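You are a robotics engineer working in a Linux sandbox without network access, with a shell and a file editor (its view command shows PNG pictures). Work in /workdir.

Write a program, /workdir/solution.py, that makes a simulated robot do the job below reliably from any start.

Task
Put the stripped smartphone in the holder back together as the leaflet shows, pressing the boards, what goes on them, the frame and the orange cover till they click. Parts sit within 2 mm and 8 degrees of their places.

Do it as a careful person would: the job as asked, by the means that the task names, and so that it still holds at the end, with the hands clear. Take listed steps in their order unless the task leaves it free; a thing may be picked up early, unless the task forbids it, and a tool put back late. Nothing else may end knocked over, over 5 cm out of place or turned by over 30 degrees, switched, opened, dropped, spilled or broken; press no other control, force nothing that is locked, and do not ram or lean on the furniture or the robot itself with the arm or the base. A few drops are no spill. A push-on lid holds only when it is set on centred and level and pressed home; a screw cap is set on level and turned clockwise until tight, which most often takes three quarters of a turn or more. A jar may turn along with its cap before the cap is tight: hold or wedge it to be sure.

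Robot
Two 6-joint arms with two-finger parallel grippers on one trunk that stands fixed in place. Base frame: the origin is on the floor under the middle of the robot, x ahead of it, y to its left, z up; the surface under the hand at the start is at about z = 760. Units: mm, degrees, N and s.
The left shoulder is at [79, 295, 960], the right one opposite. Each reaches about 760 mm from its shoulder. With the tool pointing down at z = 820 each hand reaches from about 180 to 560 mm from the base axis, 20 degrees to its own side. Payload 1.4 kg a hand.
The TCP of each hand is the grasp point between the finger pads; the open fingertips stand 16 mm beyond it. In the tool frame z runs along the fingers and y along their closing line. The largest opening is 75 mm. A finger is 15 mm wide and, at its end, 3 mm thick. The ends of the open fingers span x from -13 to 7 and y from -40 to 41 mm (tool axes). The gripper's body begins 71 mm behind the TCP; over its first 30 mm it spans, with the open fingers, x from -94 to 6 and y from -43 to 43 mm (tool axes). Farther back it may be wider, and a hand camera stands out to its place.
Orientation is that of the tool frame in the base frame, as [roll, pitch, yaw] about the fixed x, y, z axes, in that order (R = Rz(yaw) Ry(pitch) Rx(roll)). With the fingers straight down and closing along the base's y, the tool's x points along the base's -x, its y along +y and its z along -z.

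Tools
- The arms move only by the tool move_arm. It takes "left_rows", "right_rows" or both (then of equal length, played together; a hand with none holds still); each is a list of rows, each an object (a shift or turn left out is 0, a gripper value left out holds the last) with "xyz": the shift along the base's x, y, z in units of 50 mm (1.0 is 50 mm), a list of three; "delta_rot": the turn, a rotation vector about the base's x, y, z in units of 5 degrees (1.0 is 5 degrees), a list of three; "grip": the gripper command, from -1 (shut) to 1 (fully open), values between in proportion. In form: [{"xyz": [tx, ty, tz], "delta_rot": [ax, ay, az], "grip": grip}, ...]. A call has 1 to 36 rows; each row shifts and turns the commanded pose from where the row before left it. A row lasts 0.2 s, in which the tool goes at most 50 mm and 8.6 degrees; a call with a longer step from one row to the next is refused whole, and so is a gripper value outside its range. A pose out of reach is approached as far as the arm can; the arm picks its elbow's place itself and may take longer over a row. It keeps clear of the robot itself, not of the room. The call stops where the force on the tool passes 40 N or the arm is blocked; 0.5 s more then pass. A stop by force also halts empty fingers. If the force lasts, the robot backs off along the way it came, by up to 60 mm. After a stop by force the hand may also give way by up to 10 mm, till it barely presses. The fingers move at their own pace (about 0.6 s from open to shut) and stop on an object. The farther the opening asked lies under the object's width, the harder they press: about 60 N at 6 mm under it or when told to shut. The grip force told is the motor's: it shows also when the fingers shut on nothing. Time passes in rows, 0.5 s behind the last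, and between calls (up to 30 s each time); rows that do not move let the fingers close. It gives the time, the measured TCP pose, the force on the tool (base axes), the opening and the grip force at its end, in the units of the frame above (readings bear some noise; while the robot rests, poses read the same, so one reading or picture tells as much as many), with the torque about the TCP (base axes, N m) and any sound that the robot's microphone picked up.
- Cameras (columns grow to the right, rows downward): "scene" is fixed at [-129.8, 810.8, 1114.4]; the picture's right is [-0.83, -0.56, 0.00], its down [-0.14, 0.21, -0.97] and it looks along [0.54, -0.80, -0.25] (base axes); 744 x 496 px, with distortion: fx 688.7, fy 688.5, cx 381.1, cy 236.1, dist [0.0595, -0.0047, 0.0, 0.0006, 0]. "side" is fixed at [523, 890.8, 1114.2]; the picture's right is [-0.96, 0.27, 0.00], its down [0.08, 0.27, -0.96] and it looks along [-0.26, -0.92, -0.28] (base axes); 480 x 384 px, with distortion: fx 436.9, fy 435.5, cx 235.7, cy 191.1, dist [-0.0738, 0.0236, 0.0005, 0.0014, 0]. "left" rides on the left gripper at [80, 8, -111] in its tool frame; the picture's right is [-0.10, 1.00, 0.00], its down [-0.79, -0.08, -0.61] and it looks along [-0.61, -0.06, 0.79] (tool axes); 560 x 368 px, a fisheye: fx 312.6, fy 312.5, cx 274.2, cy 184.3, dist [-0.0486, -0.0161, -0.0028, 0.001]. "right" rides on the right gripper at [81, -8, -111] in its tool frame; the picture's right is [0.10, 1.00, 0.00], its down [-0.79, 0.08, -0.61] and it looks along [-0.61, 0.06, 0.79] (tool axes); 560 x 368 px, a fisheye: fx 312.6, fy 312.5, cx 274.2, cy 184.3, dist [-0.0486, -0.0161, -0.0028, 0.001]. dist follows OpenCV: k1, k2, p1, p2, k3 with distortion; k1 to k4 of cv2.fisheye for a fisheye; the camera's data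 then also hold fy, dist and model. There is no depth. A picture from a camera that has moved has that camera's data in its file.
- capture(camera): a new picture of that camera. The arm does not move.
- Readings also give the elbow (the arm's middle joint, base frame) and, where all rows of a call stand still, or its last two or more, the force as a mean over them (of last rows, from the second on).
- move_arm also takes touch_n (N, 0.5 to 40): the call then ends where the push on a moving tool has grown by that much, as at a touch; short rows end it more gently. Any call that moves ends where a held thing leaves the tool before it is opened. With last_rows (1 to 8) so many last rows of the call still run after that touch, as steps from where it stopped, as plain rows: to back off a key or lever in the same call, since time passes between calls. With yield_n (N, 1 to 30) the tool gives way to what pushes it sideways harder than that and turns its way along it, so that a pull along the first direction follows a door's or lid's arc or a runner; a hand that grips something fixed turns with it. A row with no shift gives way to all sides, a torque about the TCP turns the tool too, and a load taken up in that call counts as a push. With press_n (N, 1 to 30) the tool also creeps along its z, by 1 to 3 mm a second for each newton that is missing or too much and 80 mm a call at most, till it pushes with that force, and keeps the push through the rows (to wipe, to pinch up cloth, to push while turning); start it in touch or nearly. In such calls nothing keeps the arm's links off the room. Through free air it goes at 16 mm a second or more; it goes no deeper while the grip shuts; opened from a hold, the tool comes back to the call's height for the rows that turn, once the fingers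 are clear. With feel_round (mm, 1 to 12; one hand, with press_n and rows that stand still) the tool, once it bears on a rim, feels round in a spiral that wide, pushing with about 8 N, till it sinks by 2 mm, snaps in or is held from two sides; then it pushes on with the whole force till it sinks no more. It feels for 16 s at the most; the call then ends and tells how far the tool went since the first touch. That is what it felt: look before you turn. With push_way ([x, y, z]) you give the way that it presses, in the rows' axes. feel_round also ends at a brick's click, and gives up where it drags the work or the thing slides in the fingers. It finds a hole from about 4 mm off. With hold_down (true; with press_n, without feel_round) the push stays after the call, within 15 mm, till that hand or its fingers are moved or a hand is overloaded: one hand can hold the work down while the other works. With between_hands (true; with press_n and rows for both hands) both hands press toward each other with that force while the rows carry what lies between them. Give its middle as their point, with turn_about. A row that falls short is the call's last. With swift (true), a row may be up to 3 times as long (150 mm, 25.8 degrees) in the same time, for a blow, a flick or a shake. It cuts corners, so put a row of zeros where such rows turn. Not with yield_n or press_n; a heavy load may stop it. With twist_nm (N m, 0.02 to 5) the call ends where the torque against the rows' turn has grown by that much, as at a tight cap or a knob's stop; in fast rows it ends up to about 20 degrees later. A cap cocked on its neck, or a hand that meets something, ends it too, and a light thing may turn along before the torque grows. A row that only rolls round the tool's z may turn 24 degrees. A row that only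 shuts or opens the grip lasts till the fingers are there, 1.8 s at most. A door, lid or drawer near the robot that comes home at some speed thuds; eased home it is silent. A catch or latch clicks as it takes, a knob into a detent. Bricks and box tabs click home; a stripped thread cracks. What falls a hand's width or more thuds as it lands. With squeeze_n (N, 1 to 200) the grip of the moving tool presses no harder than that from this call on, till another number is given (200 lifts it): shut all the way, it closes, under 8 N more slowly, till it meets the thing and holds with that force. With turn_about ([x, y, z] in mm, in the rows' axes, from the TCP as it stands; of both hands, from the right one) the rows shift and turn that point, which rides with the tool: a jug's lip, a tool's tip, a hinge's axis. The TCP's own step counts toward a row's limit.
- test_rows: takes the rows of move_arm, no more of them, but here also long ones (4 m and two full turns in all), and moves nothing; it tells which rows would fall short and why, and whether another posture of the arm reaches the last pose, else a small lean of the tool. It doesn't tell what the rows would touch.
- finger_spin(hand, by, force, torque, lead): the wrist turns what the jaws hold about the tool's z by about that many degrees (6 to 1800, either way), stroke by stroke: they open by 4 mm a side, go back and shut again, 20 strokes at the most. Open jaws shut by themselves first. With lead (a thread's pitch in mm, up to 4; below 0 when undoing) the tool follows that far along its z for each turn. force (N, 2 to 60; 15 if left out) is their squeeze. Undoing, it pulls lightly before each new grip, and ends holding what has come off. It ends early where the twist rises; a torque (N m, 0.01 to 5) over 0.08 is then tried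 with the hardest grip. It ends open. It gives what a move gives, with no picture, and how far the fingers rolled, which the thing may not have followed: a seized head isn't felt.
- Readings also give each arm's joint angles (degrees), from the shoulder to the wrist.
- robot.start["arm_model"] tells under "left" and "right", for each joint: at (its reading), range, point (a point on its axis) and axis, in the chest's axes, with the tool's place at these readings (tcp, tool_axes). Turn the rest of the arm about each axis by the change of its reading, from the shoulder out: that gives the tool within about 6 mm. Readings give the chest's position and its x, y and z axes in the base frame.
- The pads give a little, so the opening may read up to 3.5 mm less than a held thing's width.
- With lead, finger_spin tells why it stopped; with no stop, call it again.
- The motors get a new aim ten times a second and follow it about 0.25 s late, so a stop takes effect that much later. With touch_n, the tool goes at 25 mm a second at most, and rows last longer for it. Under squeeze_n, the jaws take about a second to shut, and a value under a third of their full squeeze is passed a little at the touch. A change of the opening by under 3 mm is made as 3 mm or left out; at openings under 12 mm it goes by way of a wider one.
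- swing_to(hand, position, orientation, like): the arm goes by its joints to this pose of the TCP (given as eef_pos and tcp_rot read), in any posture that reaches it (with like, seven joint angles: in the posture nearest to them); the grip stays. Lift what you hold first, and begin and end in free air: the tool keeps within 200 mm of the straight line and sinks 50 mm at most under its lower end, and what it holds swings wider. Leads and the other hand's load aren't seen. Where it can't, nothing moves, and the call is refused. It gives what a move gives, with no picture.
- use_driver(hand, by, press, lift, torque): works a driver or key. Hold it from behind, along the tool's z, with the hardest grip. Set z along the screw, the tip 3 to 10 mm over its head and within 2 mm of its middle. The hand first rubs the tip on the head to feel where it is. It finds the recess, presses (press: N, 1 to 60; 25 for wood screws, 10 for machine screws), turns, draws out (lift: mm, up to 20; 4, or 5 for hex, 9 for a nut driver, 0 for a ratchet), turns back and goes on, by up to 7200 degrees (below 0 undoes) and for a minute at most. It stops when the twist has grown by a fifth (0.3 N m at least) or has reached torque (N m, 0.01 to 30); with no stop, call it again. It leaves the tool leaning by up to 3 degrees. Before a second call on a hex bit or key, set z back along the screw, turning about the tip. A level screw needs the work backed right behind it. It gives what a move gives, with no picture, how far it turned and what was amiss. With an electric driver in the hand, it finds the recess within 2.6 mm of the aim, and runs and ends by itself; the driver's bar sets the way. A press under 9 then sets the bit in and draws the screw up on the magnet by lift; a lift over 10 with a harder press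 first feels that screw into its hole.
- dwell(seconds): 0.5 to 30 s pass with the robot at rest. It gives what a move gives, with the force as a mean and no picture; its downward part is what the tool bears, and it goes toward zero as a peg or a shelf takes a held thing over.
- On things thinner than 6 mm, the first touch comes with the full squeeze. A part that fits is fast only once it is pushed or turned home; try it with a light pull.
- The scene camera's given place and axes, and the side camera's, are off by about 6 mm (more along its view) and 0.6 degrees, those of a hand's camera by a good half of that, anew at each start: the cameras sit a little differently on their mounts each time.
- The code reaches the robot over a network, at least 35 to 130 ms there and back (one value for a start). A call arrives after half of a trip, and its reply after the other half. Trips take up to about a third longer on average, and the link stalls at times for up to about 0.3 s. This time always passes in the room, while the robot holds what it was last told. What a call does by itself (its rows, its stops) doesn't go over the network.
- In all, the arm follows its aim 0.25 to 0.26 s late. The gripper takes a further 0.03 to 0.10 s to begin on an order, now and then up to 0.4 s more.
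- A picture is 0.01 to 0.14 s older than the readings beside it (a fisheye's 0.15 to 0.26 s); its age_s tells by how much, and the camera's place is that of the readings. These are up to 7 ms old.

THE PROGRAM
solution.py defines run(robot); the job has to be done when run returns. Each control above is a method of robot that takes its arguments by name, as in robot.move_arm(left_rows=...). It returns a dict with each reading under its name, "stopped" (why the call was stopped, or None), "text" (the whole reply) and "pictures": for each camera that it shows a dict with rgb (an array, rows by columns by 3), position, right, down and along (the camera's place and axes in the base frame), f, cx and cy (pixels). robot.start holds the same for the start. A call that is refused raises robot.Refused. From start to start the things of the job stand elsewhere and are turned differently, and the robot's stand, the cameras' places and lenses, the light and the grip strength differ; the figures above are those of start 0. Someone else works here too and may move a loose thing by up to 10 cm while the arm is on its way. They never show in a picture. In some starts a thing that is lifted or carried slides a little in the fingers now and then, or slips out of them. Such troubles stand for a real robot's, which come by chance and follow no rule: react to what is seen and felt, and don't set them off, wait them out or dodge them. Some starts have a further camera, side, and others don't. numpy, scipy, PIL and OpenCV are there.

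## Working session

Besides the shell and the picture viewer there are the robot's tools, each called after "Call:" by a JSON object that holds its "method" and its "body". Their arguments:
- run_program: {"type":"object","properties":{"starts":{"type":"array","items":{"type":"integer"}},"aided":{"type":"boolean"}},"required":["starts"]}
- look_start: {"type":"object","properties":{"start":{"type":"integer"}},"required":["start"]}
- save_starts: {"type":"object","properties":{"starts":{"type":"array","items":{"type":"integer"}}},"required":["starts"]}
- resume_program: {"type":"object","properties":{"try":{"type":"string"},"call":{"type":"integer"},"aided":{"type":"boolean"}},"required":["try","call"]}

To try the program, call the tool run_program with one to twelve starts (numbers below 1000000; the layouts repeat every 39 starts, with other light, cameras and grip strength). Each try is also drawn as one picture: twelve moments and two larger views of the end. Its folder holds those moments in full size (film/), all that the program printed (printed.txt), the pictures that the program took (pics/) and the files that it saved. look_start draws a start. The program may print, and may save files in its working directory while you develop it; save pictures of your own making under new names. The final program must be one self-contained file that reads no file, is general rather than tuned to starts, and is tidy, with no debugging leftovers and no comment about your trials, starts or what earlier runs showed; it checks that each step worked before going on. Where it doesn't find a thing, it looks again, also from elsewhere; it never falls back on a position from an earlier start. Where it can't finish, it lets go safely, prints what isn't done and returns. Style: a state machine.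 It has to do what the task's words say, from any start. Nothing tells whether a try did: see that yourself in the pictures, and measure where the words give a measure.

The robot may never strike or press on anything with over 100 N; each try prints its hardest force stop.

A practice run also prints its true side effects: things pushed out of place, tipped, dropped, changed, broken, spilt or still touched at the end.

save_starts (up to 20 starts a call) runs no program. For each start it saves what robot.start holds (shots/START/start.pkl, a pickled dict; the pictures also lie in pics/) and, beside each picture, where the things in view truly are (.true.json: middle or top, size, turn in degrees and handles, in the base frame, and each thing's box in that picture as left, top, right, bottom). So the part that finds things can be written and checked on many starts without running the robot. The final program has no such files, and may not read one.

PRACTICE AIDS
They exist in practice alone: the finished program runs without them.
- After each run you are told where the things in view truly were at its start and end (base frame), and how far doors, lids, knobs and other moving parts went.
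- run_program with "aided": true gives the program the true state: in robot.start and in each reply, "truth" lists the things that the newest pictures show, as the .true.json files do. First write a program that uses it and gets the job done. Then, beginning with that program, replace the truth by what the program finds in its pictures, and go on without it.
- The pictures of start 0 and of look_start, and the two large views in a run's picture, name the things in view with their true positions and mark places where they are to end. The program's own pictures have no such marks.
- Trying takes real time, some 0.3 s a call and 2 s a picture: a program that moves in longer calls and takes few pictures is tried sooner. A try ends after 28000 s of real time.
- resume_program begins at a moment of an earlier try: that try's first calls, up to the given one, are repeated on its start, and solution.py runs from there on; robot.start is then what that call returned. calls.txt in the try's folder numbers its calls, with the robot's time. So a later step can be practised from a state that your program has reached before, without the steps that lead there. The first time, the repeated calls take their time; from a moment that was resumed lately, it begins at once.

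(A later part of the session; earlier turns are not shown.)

```bash
cd /workdir/dev; sed -n 258,296p src/70_job.py; cat src/10_geometry.py src/20_shapes.py src/25_parts.py
```

```text
        """Chooses the next move of the part or, if it is hemmed in, of a neighbour."""
        part, bench = self.part, self.bench
        placed = bench.poses[part]
        if part in self.doubtful:
            return State.EXAMINE
        self.hold = self.planner.next_move(aside=part is not self.due)
        if self.hold:
            log("  hold", self.hold.kind, round(self.hold.cost, 1), self.hold.grasp.grip.middle, self.hold.settled is not None and tw(self.hold.settled))  # dev
            return State.PICK
        gaps = {other: gap_to(apply(placed, part.skirt), [(there, other.blocks)]) + 5 * self.setbacks[other]
                for other, there in bench.poses.items() if other is not part and other not in bench.seated}
        if part is self.due and min(gaps.values(), default=math.inf) < 20:
            self.setbacks[part] += 1
            self.part = min(gaps, key=gaps.get)
            return self.setback(State.PLAN)
        return self.setback(State.EXAMINE if part is self.due else State.NEXT)

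    # -- states: moving things

    def pick(self):
        part, hold = self.part, self.hold
        arm, grasp, placed = self.use(hold.arm), hold.grasp, hold.turned
        arm.travel(arm.joints_for(shift(z=HOVER) @ placed @ grasp.hand), hold.opening)
        (examined, sureness), self.examined = self.examined, (None, 0.0)
        seen = self.spot([self.look()], placed, 8)
        if seen is None and examined is not part:
            return self.setback(State.CHECK if over_holder(placed[:3, 3]) and self.setbacks[part] % 2 else State.EXAMINE)
        placed = placed if seen is None else seen
        self.bench.poses[part] = placed
        if self.planner.pick_cost(hold, placed)[0] == math.inf:
            return self.setback(State.PLAN)
        top = apply(placed, part.corners)[:, 2].max()
        rise = top + 2.5 - apply(placed @ grasp.hand, tip_corners(hold.opening))[:, 2].min()
        arm.servo(shift(z=rise) @ placed @ grasp.hand, (1.5, 1.5, 2), 1.5)
        placed = self.refine(placed)
        for attempt in range(4):
            arm.servo(shift(z=0.15 * attempt) @ placed @ grasp.hand, (1.2, 1.2, 0.45), 1.2)
            placed = self.bench.poses[part] = self.refine(placed)
            log("  at grasp", arm.count, tw(inverse(placed @ grasp.hand) @ arm.hand), arm.q / DEG)  # dev
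import contextlib
import copy
import enum
import functools
import itertools
import math
from collections import Counter
from dataclasses import dataclass, replace

import cv2
import numpy as np
from scipy.spatial.transform import Rotation

cv2.setNumThreads(1)
DEG = math.pi / 180


# ---------------------------------------------------------------- geometry

def pose(rotation=None, place=(0, 0, 0)):
    m = np.eye(4)
    if rotation is not None:
        m[:3, :3] = rotation
    m[:3, 3] = place
    return m


def shift(x=0.0, y=0.0, z=0.0):
    return pose(None, (x, y, z))


def inverse(m):
    return pose(m[:3, :3].T, -m[:3, :3].T @ m[:3, 3])


def apply(m, points):
    return np.asarray(points, float) @ m[:3, :3].T + m[:3, 3]


def spin(axis, angle):
    """Rotation matrix about a unit axis (radians)."""
    x, y, z = axis
    c, s = math.cos(angle), math.sin(angle)
    t = 1 - c
    return np.array([[t * x * x + c, t * x * y - s * z, t * x * z + s * y],
                     [t * x * y + s * z, t * y * y + c, t * y * z - s * x],
                     [t * x * z - s * y, t * y * z + s * x, t * z * z + c]])


def turn(axis, degrees):
    """Pose that turns about the x, y or z axis."""
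    return pose(spin(np.eye(3)["xyz".index(axis)], degrees * DEG))


def from_vector(vector):
    angle = math.sqrt(vector @ vector)
    return spin(vector / angle, angle) if angle > 1e-12 else np.eye(3)


def to_vector(rotation):
    return cv2.Rodrigues(np.ascontiguousarray(rotation))[0].ravel() if np.trace(rotation) < 2.99 else \
        0.5 * np.array([rotation[2, 1] - rotation[1, 2], rotation[0, 2] - rotation[2, 0],
                        rotation[1, 0] - rotation[0, 1]]) * (1 + (3 - np.trace(rotation)) / 6)


def from_twist(twist):
    return pose(from_vector(twist[3:]), twist[:3])


def to_twist(m):
    return np.concatenate([m[:3, 3], to_vector(m[:3, :3])])


def miss_between(a, b):
    """The shift and turn that lead from one pose to another, in the outer frame's axes."""
    return np.concatenate([b[:3, 3] - a[:3, 3], to_vector(b[:3, :3] @ a[:3, :3].T)])


def apart(a, b):
    """Distance (mm) and angle (degrees) between two poses."""
    twist = to_twist(inverse(a) @ b)
    return np.linalg.norm(twist[:3]), np.linalg.norm(twist[3:]) / DEG


def heading(m):
    return math.atan2(m[1, 0], m[0, 0]) / DEG


def unit(vector):
    vector = np.asarray(vector, float)
    return vector / (np.linalg.norm(vector, axis=-1, keepdims=True) + 1e-12)


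def certainty(mm, degrees):
    """Information matrix of a pose that is known to within these spreads."""
    spread = np.concatenate([np.broadcast_to(mm, 3), np.broadcast_to(degrees, 3) * DEG])
    return np.diag(spread ** -2.0)


FINGERS_DOWN = pose(np.diag([-1.0, 1.0, -1.0]))


def hand_pose(place, bearing=0.0, lean=0.0):
    """The hand with its fingers closing level, leaning its tips out towards a bearing."""
    return shift(*place) @ turn("z", bearing) @ turn("y", -lean) @ FINGERS_DOWN


# ---------------------------------------------------------------- edge models
# An edge model has a row for each sample point: place, direction, the way into the face that it
# bounds, the colour step expected on entering that face (zero: any), and the normals of the two
# faces that meet there.

UP = np.array([0.0, 0.0, 1.0])
ANY = (0, 0, 0)
BLUE, YELLOW, DARK, WOOD = np.array([[45, 130, 160], [200, 160, 40], [65, 65, 68], [150, 115, 50.0]])


def edge(a, b, inward, step=ANY, faces=(UP, UP), gap=2.0, trim=1.0):
    a, b = np.array(a, float), np.array(b, float)
    length = np.linalg.norm(b - a)
    trim = min(trim, length / 3)
    along = np.linspace(trim, length - trim, max(2, round((length - 2 * trim) / gap) + 1))
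    rest = np.concatenate([unit(b - a), inward, unit(step), *faces])
    return np.hstack([a + along[:, None] * unit(b - a), np.tile(rest, (len(along), 1))])


def outline(x0, x1, y0, y1, z, step=ANY, gap=2.0, trim=1.0):
    """The four edges of a level rectangle."""
    more = dict(step=step, gap=gap, trim=trim)
    return np.vstack([edge((x0, y0, z), (x0, y1, z), (1, 0, 0), **more),
                      edge((x1, y0, z), (x1, y1, z), (-1, 0, 0), **more),
                      edge((x0, y0, z), (x1, y0, z), (0, 1, 0), **more),
                      edge((x0, y1, z), (x1, y1, z), (0, -1, 0), **more)])


def moved(edges, m):
    vectors = edges.reshape(-1, 6, 3).copy()
    vectors[:, [0, 1, 2, 4, 5]] = vectors[:, [0, 1, 2, 4, 5]] @ m[:3, :3].T
    vectors[:, 0] += m[:3, 3]
    return vectors.reshape(-1, 18)


# ---------------------------------------------------------------- the bench
# The mat frame has its origin on the mat under the holder's middle, x away from the robot,
# y along the phone towards its camera end and z up.

TABLE_Z, TABLE_EDGE, STAND_Z = -6.0, -220.0, 6.8
MAT = (-190.2, 79.9, -330.8, 330.8)
JAWS = [(30.9, 35.95, -21.25, 21.25), (-35.95, -30.9, -21.25, 21.25),
        (-16.3, 16.3, 71.5, 76.53), (-16.3, 16.3, -76.53, -71.5)]
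JAW_Z = 19.3
HOLDER = (39.92, 88.0, 15.58)
FLOOR_Z = 19.5
TRAVEL_Z = 68.0
MAT_HEIGHT = 760 - TABLE_Z       # over the floor, roughly
STAND_FRONT, STAND_TOP, PILLAR = 167.0, 855.0, 85.0     # the robot's stand and the radius of a shoulder on it
LEAFLET_FOOT, LEAFLET_NORMAL, LEAFLET_SPAN = np.array([83.0, 0, -3]), np.array([-0.866, 0, 0.5]), (-170, 260)
HOLDER_CORNERS = np.array([[x * sx, y * sy, z] for sx, sy in itertools.product((-1, 1), (-1, -0.3, 0.3, 1))
                           for x, y, z in ((41, 89, 0), (41, 89, 16), (36, 77, 22))])
KNOB_CORNERS = np.array(list(itertools.product((-10, 10), (-112, -88), (0, 19))), float)
BENCH_AREA, WOOD_AREA = ((shift(z=TABLE_Z), (x, 200, -450, 450)) for x in (TABLE_EDGE, -30))
MAT_AREA = np.eye(4), MAT
LEAFLET_AREAS = [(shift(LEAFLET_FOOT[0]) @ turn("y", -tilt), (-2, 400, LEAFLET_SPAN[0] - 4, LEAFLET_SPAN[1] + 4)) for tilt in (0, 60)]


def bench_edges():
    x, y, z = HOLDER
    x0, x1, y0, y1 = MAT
    rows = [outline(*jaw, JAW_Z, YELLOW - DARK, gap=1.5) for jaw in JAWS]
    for inward, a, b in (((-1, 0, 0), (x, -y, z), (x, y, z)), ((0, 1, 0), (-x, -y, z), (x, -y, z)),
                         ((0, -1, 0), (-x, y, z), (x, y, z))):
        rows.append(edge(a, b, inward, DARK - BLUE, (np.array(inward),) * 2, gap=3.0, trim=3.0))
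    for inward, a, b, beyond in (((-1, 0, 0), (x1, y0, 0), (x1, y1, 0), WOOD),
                                 ((1, 0, 0), (x0, y0, 0), (x0, y1, 0), DARK),
                                 ((0, 1, 0), (x0, y0, 0), (x1, y0, 0), DARK),
                                 ((0, -1, 0), (x0, y1, 0), (x1, y1, 0), DARK)):
        rows.append(edge(a, b, inward, BLUE - beyond, gap=7.0, trim=15.0))
    return np.vstack(rows)


BENCH_EDGES = bench_edges()

# ---------------------------------------------------------------- the hand
# In the tool frame the straight side of the fingers faces the camera (+x), and they flare out
# on the other side.

TIP_Z, TIP_HALF, TIP_THICK = 15.9, 6.0, 2.7
TIP = np.array([0, 0, TIP_Z])
FULL_OPENING = 75.0
WRIST, WRIST_LINK = np.array([-44, 0, -166.3]), 74.0      # where the last two axes meet, and how far behind the one before lies
HAND_HULL = np.array([[x, y, z] for x, z, half in ((6, -58, 55), (-94, -60, 55), (-98, -130, 45), (-90, -200, 50),
                                                   (0, -200, 50), (102, -110, 24), (82, -92, 24))
                      for y in (-half, half)])
FINGER_SECTIONS = [(TIP_Z, -TIP_HALF, TIP_THICK), (1, -18, 5.2), (-12.3, -30, 7.5), (-28, -48, 14), (-45, -70, 21),
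                   (-60, -90, 23)]      # z, the flared side's x, thickness


def finger_corners(opening, side):
    return np.array([[x, side * (opening / 2 + y), z] for z, back, thick in FINGER_SECTIONS
                     for x in (TIP_HALF, back) for y in (0, thick)])


def finger_edges(opening):
    rows = []
    for side in (-1, 1):
        inner_tip, outer_tip, knee, root, back_tip, flare = (np.array([
            [5.7, 0, 14.75], [6.06, 2.69, 15.44], [6.18, 7.51, -12.28], [6.26, 21.08, -45], [-6.18, -0.1, 13.95],
            [-30.9, 0.78, -14]]) + [0, opening / 2, 0]) * [1, side, 1]
        front, inner = np.eye(3)[0], np.array([0, -side, 0])
        for a, b, inward, face in ((outer_tip, knee, inner, front), (knee, root, inner, front),
                                   (inner_tip, outer_tip, -UP, front), (inner_tip, back_tip, -UP, inner),
                                   (back_tip, flare, front, inner)):
            rows.append(edge(a, b, inward, (-0.4, -1, -1), (face, face), gap=1.6, trim=1.5))
    return np.vstack(rows)


# ---------------------------------------------------------------- the parts
# A part's frame has its origin under its middle and, once it is seated, the mat frame's axes.

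class Paint(enum.Enum):
    """Red, green and blue in the light from above, with the mat as the standard; then how much it shines."""
    RED = (1.17, 0.5, 0.45, 0)
    AMBER = (1.3, 0.85, 0.5, 0.3)
    ORANGE = (1.43, 0.72, 0.38, 0)
    YELLOW = (1.33, 1.13, 0.53, 0)
    GREEN = (0.53, 0.77, 0.57, 0.9)
    BLUE = (0.55, 0.68, 1.0, 0.3)
    NAVY = (0.6, 0.66, 0.76, 0.9)
    BLACK = (0.39, 0.39, 0.42, 0.4)
    GLASS = (0.47, 0.45, 0.44, 1)
    GREY = (0.62, 0.64, 0.67, 0)
    MESH = (0.77, 0.74, 0.68, 0.25)
    WHITE = (1.52, 1.5, 1.42, 0)
    STEEL = (1.02, 1.0, 0.95, 0.5)
    SILVER = (1.55, 1.52, 1.45, 0.9)
    GOLD = (1.4, 1.17, 0.6, 1)

    @property
    def rgb(self):
        return np.array(self.value[:3])


@dataclass
class Shape:
    """A block, a disc or a flat patch on a part; one without paint is a hole."""
    size: tuple
    z: tuple
    paint: Paint
    at: tuple = (0.0, 0.0)
    corner: float = 0.0
    solid: bool = True

    def covers(self, points, margin=0.0):
        beyond = np.abs(points[:, :2] - self.at) - np.array(self.size) / 2 + self.corner
        return np.linalg.norm(np.maximum(beyond, 0), axis=1) + np.minimum(beyond.max(1), 0) < self.corner + margin

    def rim(self, gap):
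        """Points round its outline, and their outward normals."""
        flat, points, normals = np.array(self.size) / 2 - self.corner, [], []
        trim = 0 if self.corner else 0.9
        for normal in np.array([[1, 0], [0, 1], [-1, 0], [0, -1]]):
            across = normal[::-1] * [-1, 1]
            out, half = abs(flat @ normal), abs(flat @ across)
            if half > trim:
                for along in np.linspace(trim - half, half - trim, max(2, int(2 * half / gap))):
                    points.append((out + self.corner) * normal + along * across)
                    normals.append(normal)
            count = math.ceil(self.corner * math.pi / 2 / gap)
            for angle in (np.arange(count) + 0.5) * math.pi / 2 / max(count, 1):
                normals.append(normal * math.cos(angle) + across * math.sin(angle))
                points.append(out * normal + half * across + self.corner * normals[-1])
        return np.array(points) + self.at, np.column_stack([normals, np.zeros(len(normals))])

    def faces(self):
        """Its faces' outlines and normals, the top last."""
        corners = np.array([(1, 1), (-1, 1), (-1, -1), (1, -1), (1, 1)]) * (np.array(self.size) / 2 - self.corner) + self.at
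        ring = []
        for quarter, (a, b) in enumerate(zip(corners, corners[1:])):
            angles = (quarter + np.linspace(0, 1, 4 if self.corner else 1)[::-1]) * math.pi / 2
            arc = (a + self.corner * np.column_stack([np.cos(angles), np.sin(angles)]))[::-1]
            count = math.ceil(np.linalg.norm(b - a) / 20)
            ring += [*arc[:-1], *(arc[-1] + (b - a) * i / count for i in range(count))]
        low, high = (np.column_stack([ring, np.full(len(ring), z)]) for z in self.z)
        for i in range(len(ring)) if self.solid else ():
            yield np.array([low[i - 1], low[i], high[i], high[i - 1]]), unit(np.cross(low[i] - low[i - 1], UP))
        if self.solid:
            yield low, -UP
        yield high, UP


def patch(size, z, paint, at=(0.0, 0.0), corner=0.0):
    return Shape(size, (z, z), paint, at, corner, False)


def spot(width, z, paint, at=(0.0, 0.0)):
    return patch((width, width), z, paint, at, width / 2)


def socket(size, at, board):
    """The low wall round a seat on a board."""
    return [Shape((size[0] + 2.5, size[1] + 2.5), (2, 3.1), Paint.STEEL, at), patch(size, 2.85, board, at)]


@dataclass
class Grip:
    """Two opposite faces: their normal's axis, their middle, how far apart and how long and high they are."""
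    axis: int
    middle: tuple
    width: float
    length: float
    z: tuple
    floor: float        # the fingers stay this far over the part's underside at its seat
    cost: float = 0.0


class Guide(enum.Enum):
    """What leads a part into its seat; the value is the way to draw its low corner, outwards or inwards."""
    POCKET = 1
    NOTHING = 0
    LID = -1


class Part:
    """A part with its seat (on the phone or on a board), the height of the rim round that, and where to press it."""

    def __init__(self, name, shapes, seat, symmetry, rim, grips=None, floor=0.0, on=None, guide=Guide.POCKET,
                 clicks=True, press=(0, 0, 0), on_stand=False, thin=False, slack=2.6):
        self.name, self.shapes, self.symmetry, self.on, self.clicks = name, shapes, symmetry, on, clicks
        self.seat, self.rim, self.guide, self.on_stand = shift(*seat), rim, guide, on_stand
        self.press_at, self.press_opening = np.array(press[:2], float), press[2]
        solids = [shape for shape in shapes if shape.solid]
        self.half = np.max([np.abs(s.at) + np.array(s.size) / 2 for s in solids], axis=0)
        self.height = max(s.z[1] for s in solids)
        self.radius = np.linalg.norm(self.half)
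        self.small, self.long, self.shell = self.radius < 12, max(self.half) > 30, self.radius > 60
        self.shortfall = guide.value * np.minimum(slack, 0.52 * self.half)      # of its low corner, as it is set down
        self.thin = thin        # it doesn't stand out of the fingers far enough to be pressed home in them
        self.middle = np.array([0, 0, self.height / 2])
        self.corners = np.array(list(itertools.product(*zip(-self.half, self.half), (0, self.height))))
        self.skirt = np.array([[*point, min(self.height, 3)] for point in Shape(2 * self.half, (0, 0), None).rim(1.5)[0]])
        self.stand = np.array([[*-np.maximum(self.half - 2.5, 3), -STAND_Z], [*np.maximum(self.half - 2.5, 3), -0.5]])
        self.stand_corners = np.array(list(itertools.product(*self.stand.T)))
        self.blocks = np.array([[[*(s.at + k * np.array(s.size) / 2), z] for k, z in zip((-1, 1), s.z)] for s in solids])
        self.grips = grips or [Grip(axis, (0, 0), 2 * self.half[axis], 2 * self.half[1 - axis], (0, self.height), floor)
                               for axis in (0, 1) if 2 * self.half[axis] < FULL_OPENING - 10]
        self.edges = np.vstack([rows for shape in shapes for rows in self.edges_of(shape)])
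        outlines, normals, self.paints = zip(*((*face, shape.paint) for shape in shapes for face in shape.faces()))
        self.points, self.normals = np.vstack(outlines), np.array(normals)
        self.starts = np.cumsum([0, *map(len, outlines)])       # where each face's outline begins among the points
        self.looks = np.array([paint.value if paint else (0, 0, 0, 0) for paint in self.paints])

    def edges_of(self, shape):
        points, outward = shape.rim(1.2 if self.radius < 20 else 2.0)
        below = [s.paint for s in self.shapes[:self.shapes.index(shape)] if s.covers(np.array([shape.at]))[0]]
        step = unit(shape.paint.rgb - below[-1].rgb) if below and shape.paint and below[-1] else ANY
        each = np.ones((len(points), 1))
        along = np.cross(UP, outward)
        body, facing = shape.solid and shape.z[0] == 0, outward - 0.25 * UP
        yield np.hstack([points, each * shape.z[1], along, -outward, each * step, each * UP, facing if body else each * UP])
        if body:
            yield np.hstack([points, each * shape.z[0], along, each * UP, each * ANY, facing, facing])
            yield np.hstack([points, each * shape.z[0], along, -outward, each * ANY, each * -UP, each * -UP])

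    def edges_from(self, eye):
        """The edges that the part itself doesn't hide from a place in its frame."""
        points = self.edges[:, None, :3]
        way = unit(eye - points) + 1e-9
        inset = np.array([0.5, 0.5, 0.3])
        a, b = (self.blocks[:, 0] + inset - points) / way, (self.blocks[:, 1] - inset - points) / way
        hidden = np.maximum(np.minimum(a, b).max(2), 0.6) < np.maximum(a, b).min(2)
        return self.edges[~hidden.any(1)]

    def turns(self):
        """The turns about its z that leave it as it is."""
        return [turn("z", 360 * i / self.symmetry) for i in range(self.symmetry)]

    def facings(self, odd):
        """The rotations that lay it upright each way round or, for a small part and if odd ones are wanted, on any face."""
        if not self.small:
            return [turn("z", angle) for angle in range(0, 360 // self.symmetry, 90 if np.ptp(self.half) < 5 else 180)]
        return [np.eye(4)] + ([turn("x", 90), turn("x", 180)] + [turn("y", 90)] * (self.symmetry < 4)) * odd


def make_parts():
    """The parts in the leaflet's order."""
    p = Paint
    loose = dict(rim=2.1, floor=3.0, clicks=False)
    logic = Part("logic board", [
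        Shape((50, 34.5), (0, 2), p.NAVY), *socket((13.1, 15.2), (13.15, -7.85), p.NAVY),
        *socket((15.2, 14.2), (-11.5, -6.7), p.NAVY), *socket((10.2, 10.2), (12.0, 10.7), p.NAVY),
        *socket((12.2, 12.2), (-12.5, 10.2), p.NAVY),
        *[Shape((3.5, 12.05), (2, 6.55), p.STEEL, (x, 0.1)) for x in (-23.27, 23.27)]],
        (0, 30.7, FLOOR_Z), 1, 2.1, on_stand=True,
        grips=[Grip(0, (0, 0.1), 50, 12, (2, 6.5), 3.0)] + [Grip(1, (x, 0.1), 12, 3.5, (2, 6.5), 3.4, 3) for x in (-23.3, 23.3)])
    charging = Part("charging board", [
        Shape((28.1, 21.3), (0, 2), p.GREEN), *socket((12.2, 18.3), (-7.02, -0.36), p.GREEN),
        Shape((7, 6.85), (2, 5.55), p.SILVER, (6.75, -7.9))],
        (-5.6, -53.5, FLOOR_Z), 1, 2.1, on_stand=True, press=(-1, 2, 0),
        grips=[Grip(axis, (6.75, -7.9), 7, 7, (2, 5.5), floor) for axis, floor in ((0, 3.3), (1, 2.7))])
    return [
        Part("headphone module", [Shape((7.9, 12.9), (0, 5.7), p.WHITE),
                                  *[patch((5.85, 1.55), 5.9, p.GOLD, (0, y)) for y in (-3.63, 0, 3.63)]],
             (17, 57.8, FLOOR_Z), 2, **loose),
        Part("selfie camera", [Shape((9.1, 9.1), (0, 5.0), p.AMBER), spot(5.85, 5.25, p.GLASS)],
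             (-17, 59.5, FLOOR_Z), 4, **loose),
        Part("earpiece", [Shape((13.95, 6.95), (0, 4.95), p.BLACK), patch((11.4, 4.9), 5.15, p.RED)],
             (0, 61, FLOOR_Z), 2, **loose),
        Part("vibration motor", [Shape((9.85, 9.85), (0, 5.1), p.SILVER, corner=4.925), spot(6.6, 5.25, p.BLUE)],
             (17.5, -55.5, FLOOR_Z), 12, **loose),
        charging, logic,
        Part("sim reader", [Shape((13.1, 15.1), (0, 3.7), p.WHITE), patch((7.9, 8.9), 3.9, p.RED),
                            patch((4.7, 5.3), 3.95, p.GOLD)],
             (13.15, -7.85, 2), 2, 1.6, floor=2.1, on=logic, on_stand=True, thin=True),
        Part("shield can", [Shape((15.0, 14.05), (0, 3.7), p.GOLD)],
             (-11.6, -8.2, 2), 2, 1.6, floor=2.1, on=logic, on_stand=True, thin=True),
        Part("wide camera", [Shape((10, 10), (0, 5.85), p.BLACK), spot(5.8, 6.5, p.BLUE), spot(2.8, 6.5, p.GLASS)],
             (12.0, 10.7, 2), 4, 1.6, floor=2.8, on=logic),
        Part("main camera", [Shape((11.9, 11.9), (0, 6.75), p.SILVER), spot(9.65, 7.15, p.GLASS)],
             (-12.5, 10.2, 2), 4, 1.6, floor=3.4, on=logic),
        Part("loudspeaker", [Shape((11.9, 18), (0, 5.2), p.GREY), patch((8.5, 13.3), 5.6, p.MESH)],
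             (-6.7, -0.6, 2), 2, 1.6, floor=2.8, on=charging),
        Part("battery", [Shape((48, 52), (0, 5.85), p.WHITE), patch((48, 4.4), 5.9, p.YELLOW, (0, 23.8))],
             (0, -15.1, FLOOR_Z), 1, **loose),
        Part("link strip", [Shape((7.2, 60.2), (4.3, 5.27), p.AMBER),
                            *[Shape((6.3, 5.1), (0, 5.55), p.SILVER, (0, y)) for y in (-33.33, 33.33)]],
             (1.4, -14.7, FLOOR_Z + 2), 2, 1.6, guide=Guide.NOTHING, press=(0, 0, 64),
             thin=True, grips=[Grip(0, (0, 0), 7, 30, (4.3, 5.3), 2.7)]),
        Part("connector clip", [Shape((18.6, 9.1), (1.4, 2.35), p.STEEL),
                                *[Shape((5.6, 8.9), (0, 3.6), p.STEEL, (x, 0)) for x in (-12.1, 12.1)],
                                *[spot(1.85, 3.7, p.BLACK, (x, 0)) for x in (-12.0, 12.0)]],
             (1.4, -11.7, 5.7), 2, 0.8, floor=1.0, on=logic, guide=Guide.NOTHING, on_stand=True),
        Part("mid frame", [Shape((55.6, 137), (0, 10.5), p.GREY, corner=7.2), patch((53, 53.9), 10.5, None, (0, -14.95)),
                           patch((36.6, 13.4), 10.7, p.WHITE, (0, 23.66)), spot(10.7, 10.5, None, (-12.5, 40.75)),
                           spot(8.7, 10.5, None, (12.1, 41.25))],
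             (0, 0, FLOOR_Z), 1, 4.0, floor=4.0, press=(0, -13, 66), slack=1.5),
        Part("rear cover", [Shape((59.05, 140), (0, 10.3), p.ORANGE, corner=9.3),
                            patch((41.9, 17.9), 10.7, p.BLACK, (0, 40.73), 5.2)],
             (0, 0, FLOOR_Z + 1), 1, 7.0, floor=4.0, guide=Guide.LID, press=(0, 0, 40), slack=1.9)]
```

```bash
cd /workdir/dev; cat src/40_arm.py
```

```text
# ---------------------------------------------------------------- an arm

class Trouble(Exception):
    """A step that didn't go as planned."""


class Dropped(Trouble):
    """The part has left the fingers."""


class Blocked(Trouble):
    """The hand has met something, or takes its own firm push for that; it has eased off."""


class Chain:
    """An arm's joints as its motors reckon them, in the base frame."""

    def __init__(self, start, name):
        model = start["arm_model"][name]
        chest = pose(np.array(start["chest axes"]).T, start["chest position"])
        self.used = [i for i, (low, high) in enumerate(model["range"]) if high > low]
        self.zero = np.array(model["at"])[self.used] * DEG
        self.limits = np.array(model["range"])[self.used].T * DEG
        self.points = apply(chest, model["point"])[self.used]
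        self.axes = unit(np.array(model["axis"]) @ chest[:3, :3].T)[self.used]
        self.tool = chest @ pose(np.array(model["tool_axes"]).T, model["tcp"])
        self.tool[:3, :3] = Rotation.from_matrix(self.tool[:3, :3]).as_matrix()

    def forward(self, q):
        """The tool's pose and its Jacobian."""
        rotation, place, axes, points = np.eye(3), np.zeros(3), [], []
        for axis, point, angle in zip(self.axes, self.points, q - self.zero):
            axes.append(rotation @ axis)
            points.append(rotation @ point + place)
            rotation = rotation @ spin(axis, angle)
            place = points[-1] - rotation @ point
        tool = pose(rotation, place) @ self.tool
        a, r = np.array(axes).T, (tool[:3, 3] - np.array(points)).T
        return tool, np.array([a[1] * r[2] - a[2] * r[1], a[2] * r[0] - a[0] * r[2], a[0] * r[1] - a[1] * r[0], *a])

    def guess(self, goal):
        """Rough joint angles for a pose; None where the arm is too short for it."""
        upper, fore = np.linalg.norm(np.diff(self.points[1:4], axis=0), axis=1)
        shoulder = self.points[1] - self.points[0]
        x, y, z = apply(goal, WRIST) - self.points[0]
        bearing = math.atan2(y, x)
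        pitch = math.atan2(goal[0, 2] * math.cos(bearing) + goal[1, 2] * math.sin(bearing), -goal[2, 2])
        out = math.hypot(x, y) - math.hypot(*shoulder[:2]) - WRIST_LINK * math.sin(pitch)
        up = z - shoulder[2] + WRIST_LINK * math.cos(pitch)
        span = math.hypot(out, up)
        if span > upper + fore + 2:
            return None
        bend = max(0.25, 2 * math.acos(min(1.0, span / (upper + fore))))
        raised = math.atan2(out, up) - bend / 2
        roll = (math.atan2(-goal[0, 1], goal[1, 1]) - bearing + math.pi) % (2 * math.pi) - math.pi
        return np.array([bearing * self.axes[0, 2], raised, bend + 0.25, math.pi - pitch - raised - bend - 0.25,
                         math.pi / 2, roll * self.axes[5, 2]])

    def solve(self, goal, q, margin=0.0):
        """Joint angles for a pose, sought from q on; None where it is out of reach."""
        weights, last = np.array([1, 1, 1, 200, 200, 200.0]), math.inf
        for count in range(60):
            tool, jacobian = self.forward(q)
            miss = miss_between(tool, goal) * weights
            size = np.linalg.norm(miss)
            if size < 0.01:
                return q
            if count > 8 and size > 0.97 * last:
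                break
            a, last = jacobian * weights[:, None], size
            change = np.linalg.solve(a.T @ a + np.eye(6) * (0.1 + 5 * size), a.T @ miss)
            q = np.clip(q + change * min(1, 0.5 / np.abs(change).max()), self.limits[0] + margin, self.limits[1] - margin)
        return None


class Arm:
    """One arm with its hand and camera. Poses are those of the true hand, in the mat frame.

    A Kalman filter learns from each picture of the bench how the true hand differs from the
    readings: the base's pose, joint offsets, sag, the tool's seat and the joints' passing play.
    """

    BASE, OFFSET, SAG, SEAT, PLAY = slice(0, 6), slice(6, 12), slice(12, 15), slice(15, 21), slice(21, 27)
    PLAY_SPREAD = np.array([0.16, 0.1, 0.12, 0.24, 0.2, 0.2]) * DEG
    KICK = np.array([0.3, 1.2, 0.7, 0.3, 0.3, 0.6]) * DEG       # a passing push of the aim that overcomes friction
    LEAST = np.array([0.03, 0.04, 0.08, 0.08, 0.08, 0.2]) * DEG     # smaller steps aren't worth a kick
    STIFFNESS = np.array([80, 80, 80, 10, 10, 10.0]) * 1000     # N mm a radian

    def __init__(self, robot, name, sounds):
        self.robot, self.name, self.sounds = robot, name, sounds
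        self.side = 1 if name == "left" else -1
        self.chain = Chain(robot.start, name)
        self.gripped = None     # the opening at which the fingers hold a part
        self.clicked = False
        self.read(robot.start)
        self.aim = self.q.copy()
        self.mount = inverse(self.reading) @ View(robot.start["pictures"][name]).camera
        self.base = np.eye(4)
        self.state = np.zeros(27)
        self.state[[4, 7]] = -0.8 * DEG, 0.65 * DEG
        self.spread = np.diag(np.concatenate([
            [20, 30, 5, 0.5 * DEG, 0.5 * DEG, 3 * DEG], np.array([1, 1, 1.5, 2.5, 2.5, 2.5]) * DEG,
            np.full(3, 0.7 * DEG), [0.5, 0.5, 0.5, 0.25 * DEG, 0.25 * DEG, 0.25 * DEG], self.PLAY_SPREAD]) ** 2)
        self.seen_at = self.q.copy()
        self.kick = self.KICK.copy()
        self.load = np.zeros(6)     # the part of the aim that makes the hand press
        self.rest = self.chain.solve(hand_pose((270, 340 * self.side, 1000), 10 * self.side), self.q)

    # -- where the hand is

    def read(self, reply):
        self.reply = reply
        angles = Rotation.from_euler("xyz", reply[self.name + "_tcp_rot"], degrees=True)
        self.reading = pose(angles.as_matrix(), reply[self.name + "_eef_pos"])
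        joints = np.array(reply[self.name + "_joint angles"])[self.chain.used] * DEG
        tool, jacobian = self.chain.forward(joints)
        weights = np.repeat([1 / 0.04, 1 / (0.035 * DEG)], 3)
        slopes = jacobian * weights[:, None]
        self.q = joints + np.linalg.solve(slopes.T @ slopes + np.eye(6) / (0.05 * DEG) ** 2,
                                          slopes.T @ (weights * miss_between(tool, self.reading)))
        self.force = np.array(reply.get(self.name + "_mean force", reply[self.name + "_force"]))
        self.opening, self.squeeze = reply[self.name + "_width"], reply[self.name + "_grasp_force"]
        heard = str(reply.get("heard"))
        self.sounds.update(snap=heard.count("snap"), pop=heard.count("pop"))
        if "snap" in heard or "pop" in heard:
            self.clicked = heard.rfind("snap") > heard.rfind("pop")

    def slack(self, q, state):
        """True joint angles less the read ones."""
        slack = state[self.OFFSET] + state[self.PLAY]
        slack[1:4] += state[self.SAG] * [math.sin(q[1]) + math.sin(q[1] + q[2]) - 1.5,
                                        math.sin(q[1] + q[2]) - 0.8, math.cos(q[1] + q[2] + q[3]) + 0.9]
        return slack

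    def hand_at(self, q, state=None):
        state = self.state if state is None else state
        tool = self.chain.forward(q + self.slack(q, state))[0]
        return from_twist(state[self.BASE]) @ self.base @ tool @ from_twist(state[self.SEAT])

    @property
    def hand(self):
        return self.hand_at(self.q)

    @property
    def shoulder(self):
        return apply(self.base, self.chain.points[0])

    def joints_for(self, hand, near=None, margin=2.0):
        """The readings at which the true hand has this pose, or None."""
        tool = inverse(from_twist(self.state[self.BASE]) @ self.base) @ hand @ inverse(from_twist(self.state[self.SEAT]))
        guess = self.chain.guess(tool)
        q = None if guess is None else self.chain.solve(tool, guess if near is None else near, -4 * DEG)
        if q is None:
            return None
        q = q - self.slack(q, self.state)
        low, high = self.chain.limits
        return q if np.all(q > low + margin * DEG) and np.all(q < high - margin * DEG) else None

    def capture(self):
        """A picture from the hand's camera, with the readings that belong to it."""
        view = View(self.robot.capture(camera=self.name)["pictures"][self.name])
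        view.q, view.opening = self.q, self.opening
        return view

    def inside(self, view):
        """A view as one of the hand's own frame, for looking at what the fingers hold."""
        view = copy.copy(view)
        view.camera = self.mount
        view.hide_hand(self.mount, 1)
        return view

    def locate(self, view, edges, cargo=()):
        """Finds the bench in a picture, learns from it, and gives the view its true camera pose."""
        if self.load.any():     # a hand that presses is bent, and teaches nothing
            known = self.state.copy(), self.spread.copy(), self.seen_at, self.load
            self.load = np.zeros(6)
            self.spread[self.PLAY, self.PLAY] += np.diag((2 * self.PLAY_SPREAD) ** 2)
            self.locate(view, edges, cargo)
            self.state, self.spread, self.seen_at, self.load = known
            return view
        kept = np.ones(27)
        kept[self.PLAY] = 0.9 * np.exp(-np.abs(view.q - self.seen_at) / (1.5 * DEG))
        self.state, self.spread, self.seen_at = self.state * kept, self.spread * np.outer(kept, kept), view.q
        self.spread[self.PLAY, self.PLAY] += np.diag((1 - kept[self.PLAY] ** 2) * self.PLAY_SPREAD ** 2)
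        hand = self.hand_at(view.q)
        view.camera = hand @ self.mount
        view.hide_hand(self.mount, 3, cargo)
        slopes = np.array([to_twist(hand @ inverse(self.hand_at(view.q, self.state + nudge))) / 1e-4
                           for nudge in 1e-4 * np.eye(27)]).T
        information = np.linalg.inv(slopes @ self.spread @ slopes.T)
        fit = fit_edges([(view, edges)], np.eye(4), information, (6, 4, 2.5, 1.5))
        if fit.share < 0.5 or np.trace(np.linalg.inv(information)[:3, :3]) > 10 ** 2:
            tries = [fit_edges([(view, edges)], guess, information, (10, 7, 4, 2.5, 1.5), np.eye(4))
                     for guess in find_bench(view)]
            fit = max([fit] + tries, key=lambda f: f.matched)
        view.fit = fit      # dev
        if fit.matched > 40 and fit.share > 0.3:
            gain = self.spread @ slopes.T @ information
            self.state = self.state + gain @ to_twist(fit.pose)
            self.spread = self.spread - gain @ (np.linalg.inv(information) - np.linalg.inv(fit.information)) @ gain.T
            self.spread = (self.spread + self.spread.T) / 2
            view.camera = inverse(fit.pose) @ view.camera
            left = inverse(self.hand_at(view.q)) @ view.camera @ inverse(self.mount)
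            self.state[self.SEAT] = to_twist(from_twist(self.state[self.SEAT]) @ left)
        view.hand = view.camera @ inverse(self.mount)
        return view

    def find_mount(self, views):
        """Learns from the fingers' outlines how the camera truly sits on the hand."""
        for view in views:
            view.camera = np.eye(4)
        sights = [(view, moved(finger_edges(view.opening), inverse(self.mount))) for view in views]
        tries = [fit_edges(sights, shift(x, y), certainty((2, 2, 4), 0.2), (8, 5, 3, 2, 1.5), np.eye(4))
                 for x in (-3, 0, 3) for y in (-3, 0, 3)]
        fit = max(tries, key=lambda f: f.matched)
        self.mount = self.mount @ inverse(fit.pose)
        return fit

    # -- room

    def clearance(self, hand, opening=FULL_OPENING):
        """How far the hand's body keeps from the bench, the leaflet and the robot's stand."""
        hull = apply(hand, HAND_HULL)
        near_holder = np.all(np.abs(hull[:, :2]) < np.array(HOLDER[:2]) + 30, axis=1)
        gaps = [(hull[:, 2] - np.where(near_holder, 32, 11)).min()]
        hull = np.vstack([hull, apply(hand, finger_corners(opening, 1)), apply(hand, finger_corners(opening, -1))])
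        aside = np.maximum(LEAFLET_SPAN[0] - hull[:, 1], hull[:, 1] - LEAFLET_SPAN[1]) - 25
        gaps.append(np.maximum((hull - LEAFLET_FOOT) @ LEAFLET_NORMAL, aside).min())
        return min(*gaps, self.from_stand(hull))

    def from_stand(self, points):
        """How far points keep from the robot's stand and shoulders."""
        points = apply(inverse(self.base), points)
        return min(np.maximum(points[:, 0] - STAND_FRONT, points[:, 2] - STAND_TOP).min() - 10,
                   np.linalg.norm(np.abs(points[:, :2]) - np.abs(self.chain.points[0, :2]), axis=1).min() - PILLAR)

    def reach(self, hand, opening=FULL_OPENING, near=None):
        """Joint angles for a pose that leaves the hand room, or None."""
        return self.joints_for(hand, near) if self.clearance(hand, opening) > 3 else None

    def above(self, q):
        """Postures that lead from this one up to the travelling height."""
        hand, postures = self.hand_at(q), []
        inward = unit((self.shoulder - hand[:3, 3]) * [1, 1, 0])
        while hand[2, 3] < TRAVEL_Z - 1:
            rise = min(TRAVEL_Z - hand[2, 3], 25.0)
            for draw in (0, 0.3, 0.7, 1.5):
                higher = shift(*(rise * (UP + draw * inward))) @ hand
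                found = self.joints_for(higher, postures[-1] if postures else q, 0.5)
                if found is not None and found[2] > min(q[2], 14 * DEG) - DEG:
                    break
            else:
                break
            hand = higher
            postures.append(found)
        return postures

    def passable(self, start, end):
        ends = [self.hand_at(start), self.hand_at(end)]
        hands = [self.hand_at(start + (end - start) * part) for part in np.linspace(0, 1, 14)[1:-1]]
        return (min(map(self.clearance, hands)) > min(15, *(self.clearance(hand) - 3 for hand in ends))
                and min(hand[2, 3] for hand in hands) > min(TRAVEL_Z, *(hand[2, 3] for hand in ends)) - 8)

    def route(self, end):
        """Postures that lead to a goal over everything on the bench."""
        out, back = [self.aim] + self.above(self.aim), [end] + self.above(end)
        ways = [[]]
        for part in (0.3, 0.6, 1.0):
            ways.append([q + part * (self.rest - q) * [0, 1, 1, 1, 1, 0] for q in (out[-1], back[-1])])
        for way in ways:
            stops = [out[-1]] + way + [back[-1]]
            if all(self.passable(a, b) for a, b in zip(stops, stops[1:])):
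                break
        return out[1:] + way + back[::-1]

    # -- moving

    def rows(self, path):
        tools = [self.chain.forward(q)[0] for q in [self.aim, *path]]
        return [{"xyz": ((b[:3, 3] - a[:3, 3]) / 50).tolist(),
                 "delta_rot": (to_vector(b[:3, :3] @ a[:3, :3].T) / (5 * DEG)).tolist()}
                for a, b in zip(tools, tools[1:])]

    def play(self, path, opening=None, **options):
        """Sends joint angles as rows."""
        rows = self.rows(path)
        if opening is not None:
            rows[0]["grip"] = float(np.clip(2 * opening / FULL_OPENING - 1, -1, 1))
        for chunk in np.array_split(rows, math.ceil(len(rows) / 36)):
            self.read(self.robot.move_arm(**{self.name + "_rows": list(chunk)}, **options))
            if self.reply["stopped"]:
                self.aim, self.load = self.q.copy(), np.zeros(6)
            if self.gripped and (self.opening < self.gripped - 2.5 or self.squeeze < 8 or "left the tool" in str(self.reply["stopped"])):
                self.aim, self.gripped = self.q.copy(), None
                raise Dropped("the part slipped out of the fingers")
            if self.reply["stopped"]:
                return False
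        self.aim = np.array(path[-1])
        return True

    def ramp(self, stops, speed=35.0, start=None):
        """Joint angles from the aim through these postures, in steps that a row can make."""
        path = []
        for start, end in zip([self.aim if start is None else start] + stops, stops):
            knots = [self.chain.forward(start + (end - start) * part)[0] for part in np.linspace(0, 1, 7)]
            steps = np.array([apart(a, b) for a, b in zip(knots, knots[1:])])
            count = max(1, math.ceil(6.3 * (steps / (speed, min(7.5, speed))).max()))
            path += [start + (end - start) * i / count for i in range(1, count + 1)]
        return path

    def travel(self, end, opening=None):
        """Goes to a posture through free air."""
        if end is None:
            raise Trouble(f"the {self.name} arm doesn't reach that far")
        for _ in range(3):
            path = self.ramp(self.route(end))
            way = np.sign(end - ([self.aim] + path)[max(len(path) - 3, 0)])
            went = self.play(path + [end + 0.7 * way * self.kick, end], opening)
            if went and np.all(np.array(apart(self.hand, self.hand_at(end))) < (14, 3)):
                return
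            self.aim = self.q.copy()
        raise Trouble(f"the {self.name} arm can't get to its goal")

    def slopes(self, point, q):
        """How a point of the hand moves, and the hand turns, with each joint."""
        jacobian = np.kron(np.eye(2), self.base[:3, :3]) @ self.chain.forward(q + self.slack(q, self.state))[1]
        jacobian[:3] += np.cross(jacobian[3:].T, self.hand_at(q)[:3, :3] @ point).T
        return jacobian

    def step(self, stops, speed=12.0, opening=None, first=()):
        """Moves through these postures, with a kick that frees the joints from friction."""
        end = stops[-1]
        change = end - ([self.q] + stops)[-2]
        way = np.sign(change) * (np.abs(change) > self.LEAST)
        path = self.ramp([*first, *(q + way * self.kick for q in self.ramp(stops, speed, self.q))])
        if not self.play(path + [end, end], opening):
            raise Blocked(f"the {self.name} hand met something")

    def line(self, goal, point=TIP):
        """Postures that carry a point of the hand straight to where it is in a pose."""
        start, stops = self.hand @ shift(*point), [self.q]
        miss = miss_between(start, goal @ shift(*point))
        count = math.ceil(max(np.linalg.norm(miss[:3]) / 12, np.linalg.norm(miss[3:]) / (3 * DEG), 0.1))
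        for part in np.arange(1, count + 1) / count:
            there = pose(from_vector(part * miss[3:]) @ start[:3, :3], start[:3, 3] + part * miss[:3])
            stops.append(self.joints_for(there @ shift(*-point), stops[-1], 1.0))
            if stops[-1] is None:
                raise Trouble(f"the {self.name} arm doesn't reach that far")
        return stops[1:]

    def glide(self, goal, point=TIP, speed=12.0, opening=None):
        self.aim = self.q.copy()
        self.step(self.line(goal, point), speed, opening)

    def servo(self, goal, mm, degrees=1.0, point=TIP, tries=10):
        """Brings a point of the hand to where it is in a pose near by; tells whether it got within the tolerance."""
        tolerance = np.concatenate([np.broadcast_to(mm, 3), np.broadcast_to(degrees, 3) * DEG])
        weights = tolerance[:3].min() / tolerance
        for count in range(tries + 1):
            miss = miss_between(self.hand @ shift(*point), goal @ shift(*point))
            self.aim = self.q.copy()
            self.count = count      # dev
            if np.abs(miss / tolerance).max() < 1 + max(count - tries / 2, 0) / tries:
                return True
            if count == tries:
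                return False
            if np.linalg.norm(miss[:3]) > 5 or np.linalg.norm(miss[3:]) > 2.5 * DEG:
                self.glide(goal, point)
                continue
            slopes = self.slopes(point, self.q) * weights[:, None]
            reluctance = np.diag(np.array([0.2, 0.3, 1, 0.6, 1, 0.8]) * (1 if count else 0.3) / DEG) ** 2
            change = np.linalg.solve(slopes.T @ slopes + reluctance, slopes.T @ (weights * miss))
            before = self.q
            self.step([self.aim + change * (0.7 if count else 0.9)])
            made, asked = (self.q - before) * np.sign(change), np.abs(change) > 1.5 * self.LEAST
            self.kick *= np.where(asked & (made < 0.2 * np.abs(change)), 1.08, 1)
            self.kick *= np.where(asked & (made > 1.5 * np.abs(change) + self.LEAST), 0.88, 1)
            self.kick = np.clip(self.kick, 0.6 * self.KICK, 1.7 * self.KICK)

    def land(self, drop, early, point=TIP):
        """Goes straight down onto what lies this far below, or up to so much higher, and stays lightly on it."""
        self.aim, start = self.q.copy(), apply(self.hand, point)[2]
        self.step(self.line(shift(z=-drop - 3.5) @ self.hand, point), 3.0)
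        for _ in range(3):
            if start - apply(self.hand, point)[2] < drop - early:       # friction has held the arm up
                self.play([self.aim + self.line(shift(z=-2) @ self.hand, point)[-1] - self.q] * 2)
        self.load = self.aim - self.q

    def bear(self, forces, point=TIP, stops=None):
        """Presses with these forces in turn at a point of the hand, which meanwhile passes through postures."""
        anchor, path = self.aim - self.load - self.q, []
        for force, q in zip(forces, stops or [self.q] * len(forces)):
            self.load = self.slopes(point, q)[:3].T @ force / self.STIFFNESS
            path.append(anchor + q + self.load)
        if not self.play(self.ramp(path) + path[-1:]):
            raise Blocked(f"the {self.name} hand met something")

    def ease(self):
        """Stops pressing and stays where it is."""
        self.load = np.zeros(6)
        for speed in (14, 4):       # the joints come back a little as the arm unbends
            self.play(self.ramp([self.q], speed))

    def lift(self, rise):
        """Stops pressing and rises, straight or, where the arm is too short for that, towards the shoulder."""
        self.load = np.zeros(6)
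        inward = unit((self.shoulder - self.hand[:3, 3]) * [1, 1, 0])
        goals = [shift(*(rise * (UP + draw * inward))) @ self.hand for draw in (0, 0.3, 0.8)]
        goal = next((goal for goal in goals if self.joints_for(goal, self.q, 1.0) is not None), goals[0])
        try:
            self.step(self.line(goal), 8, None, self.ramp([self.q]) + [self.q])
        except Blocked:
            self.step(self.line(goal), 4)

    def grip(self, opening, squeeze):
        self.gripped = None
        self.play([self.aim] * (2 + min(5, int(abs(opening - self.opening) / 3))), opening, squeeze_n=squeeze)

    def park(self):
        if np.abs(self.q - self.rest).max() > 3 * DEG:
            self.travel(self.rest)
```

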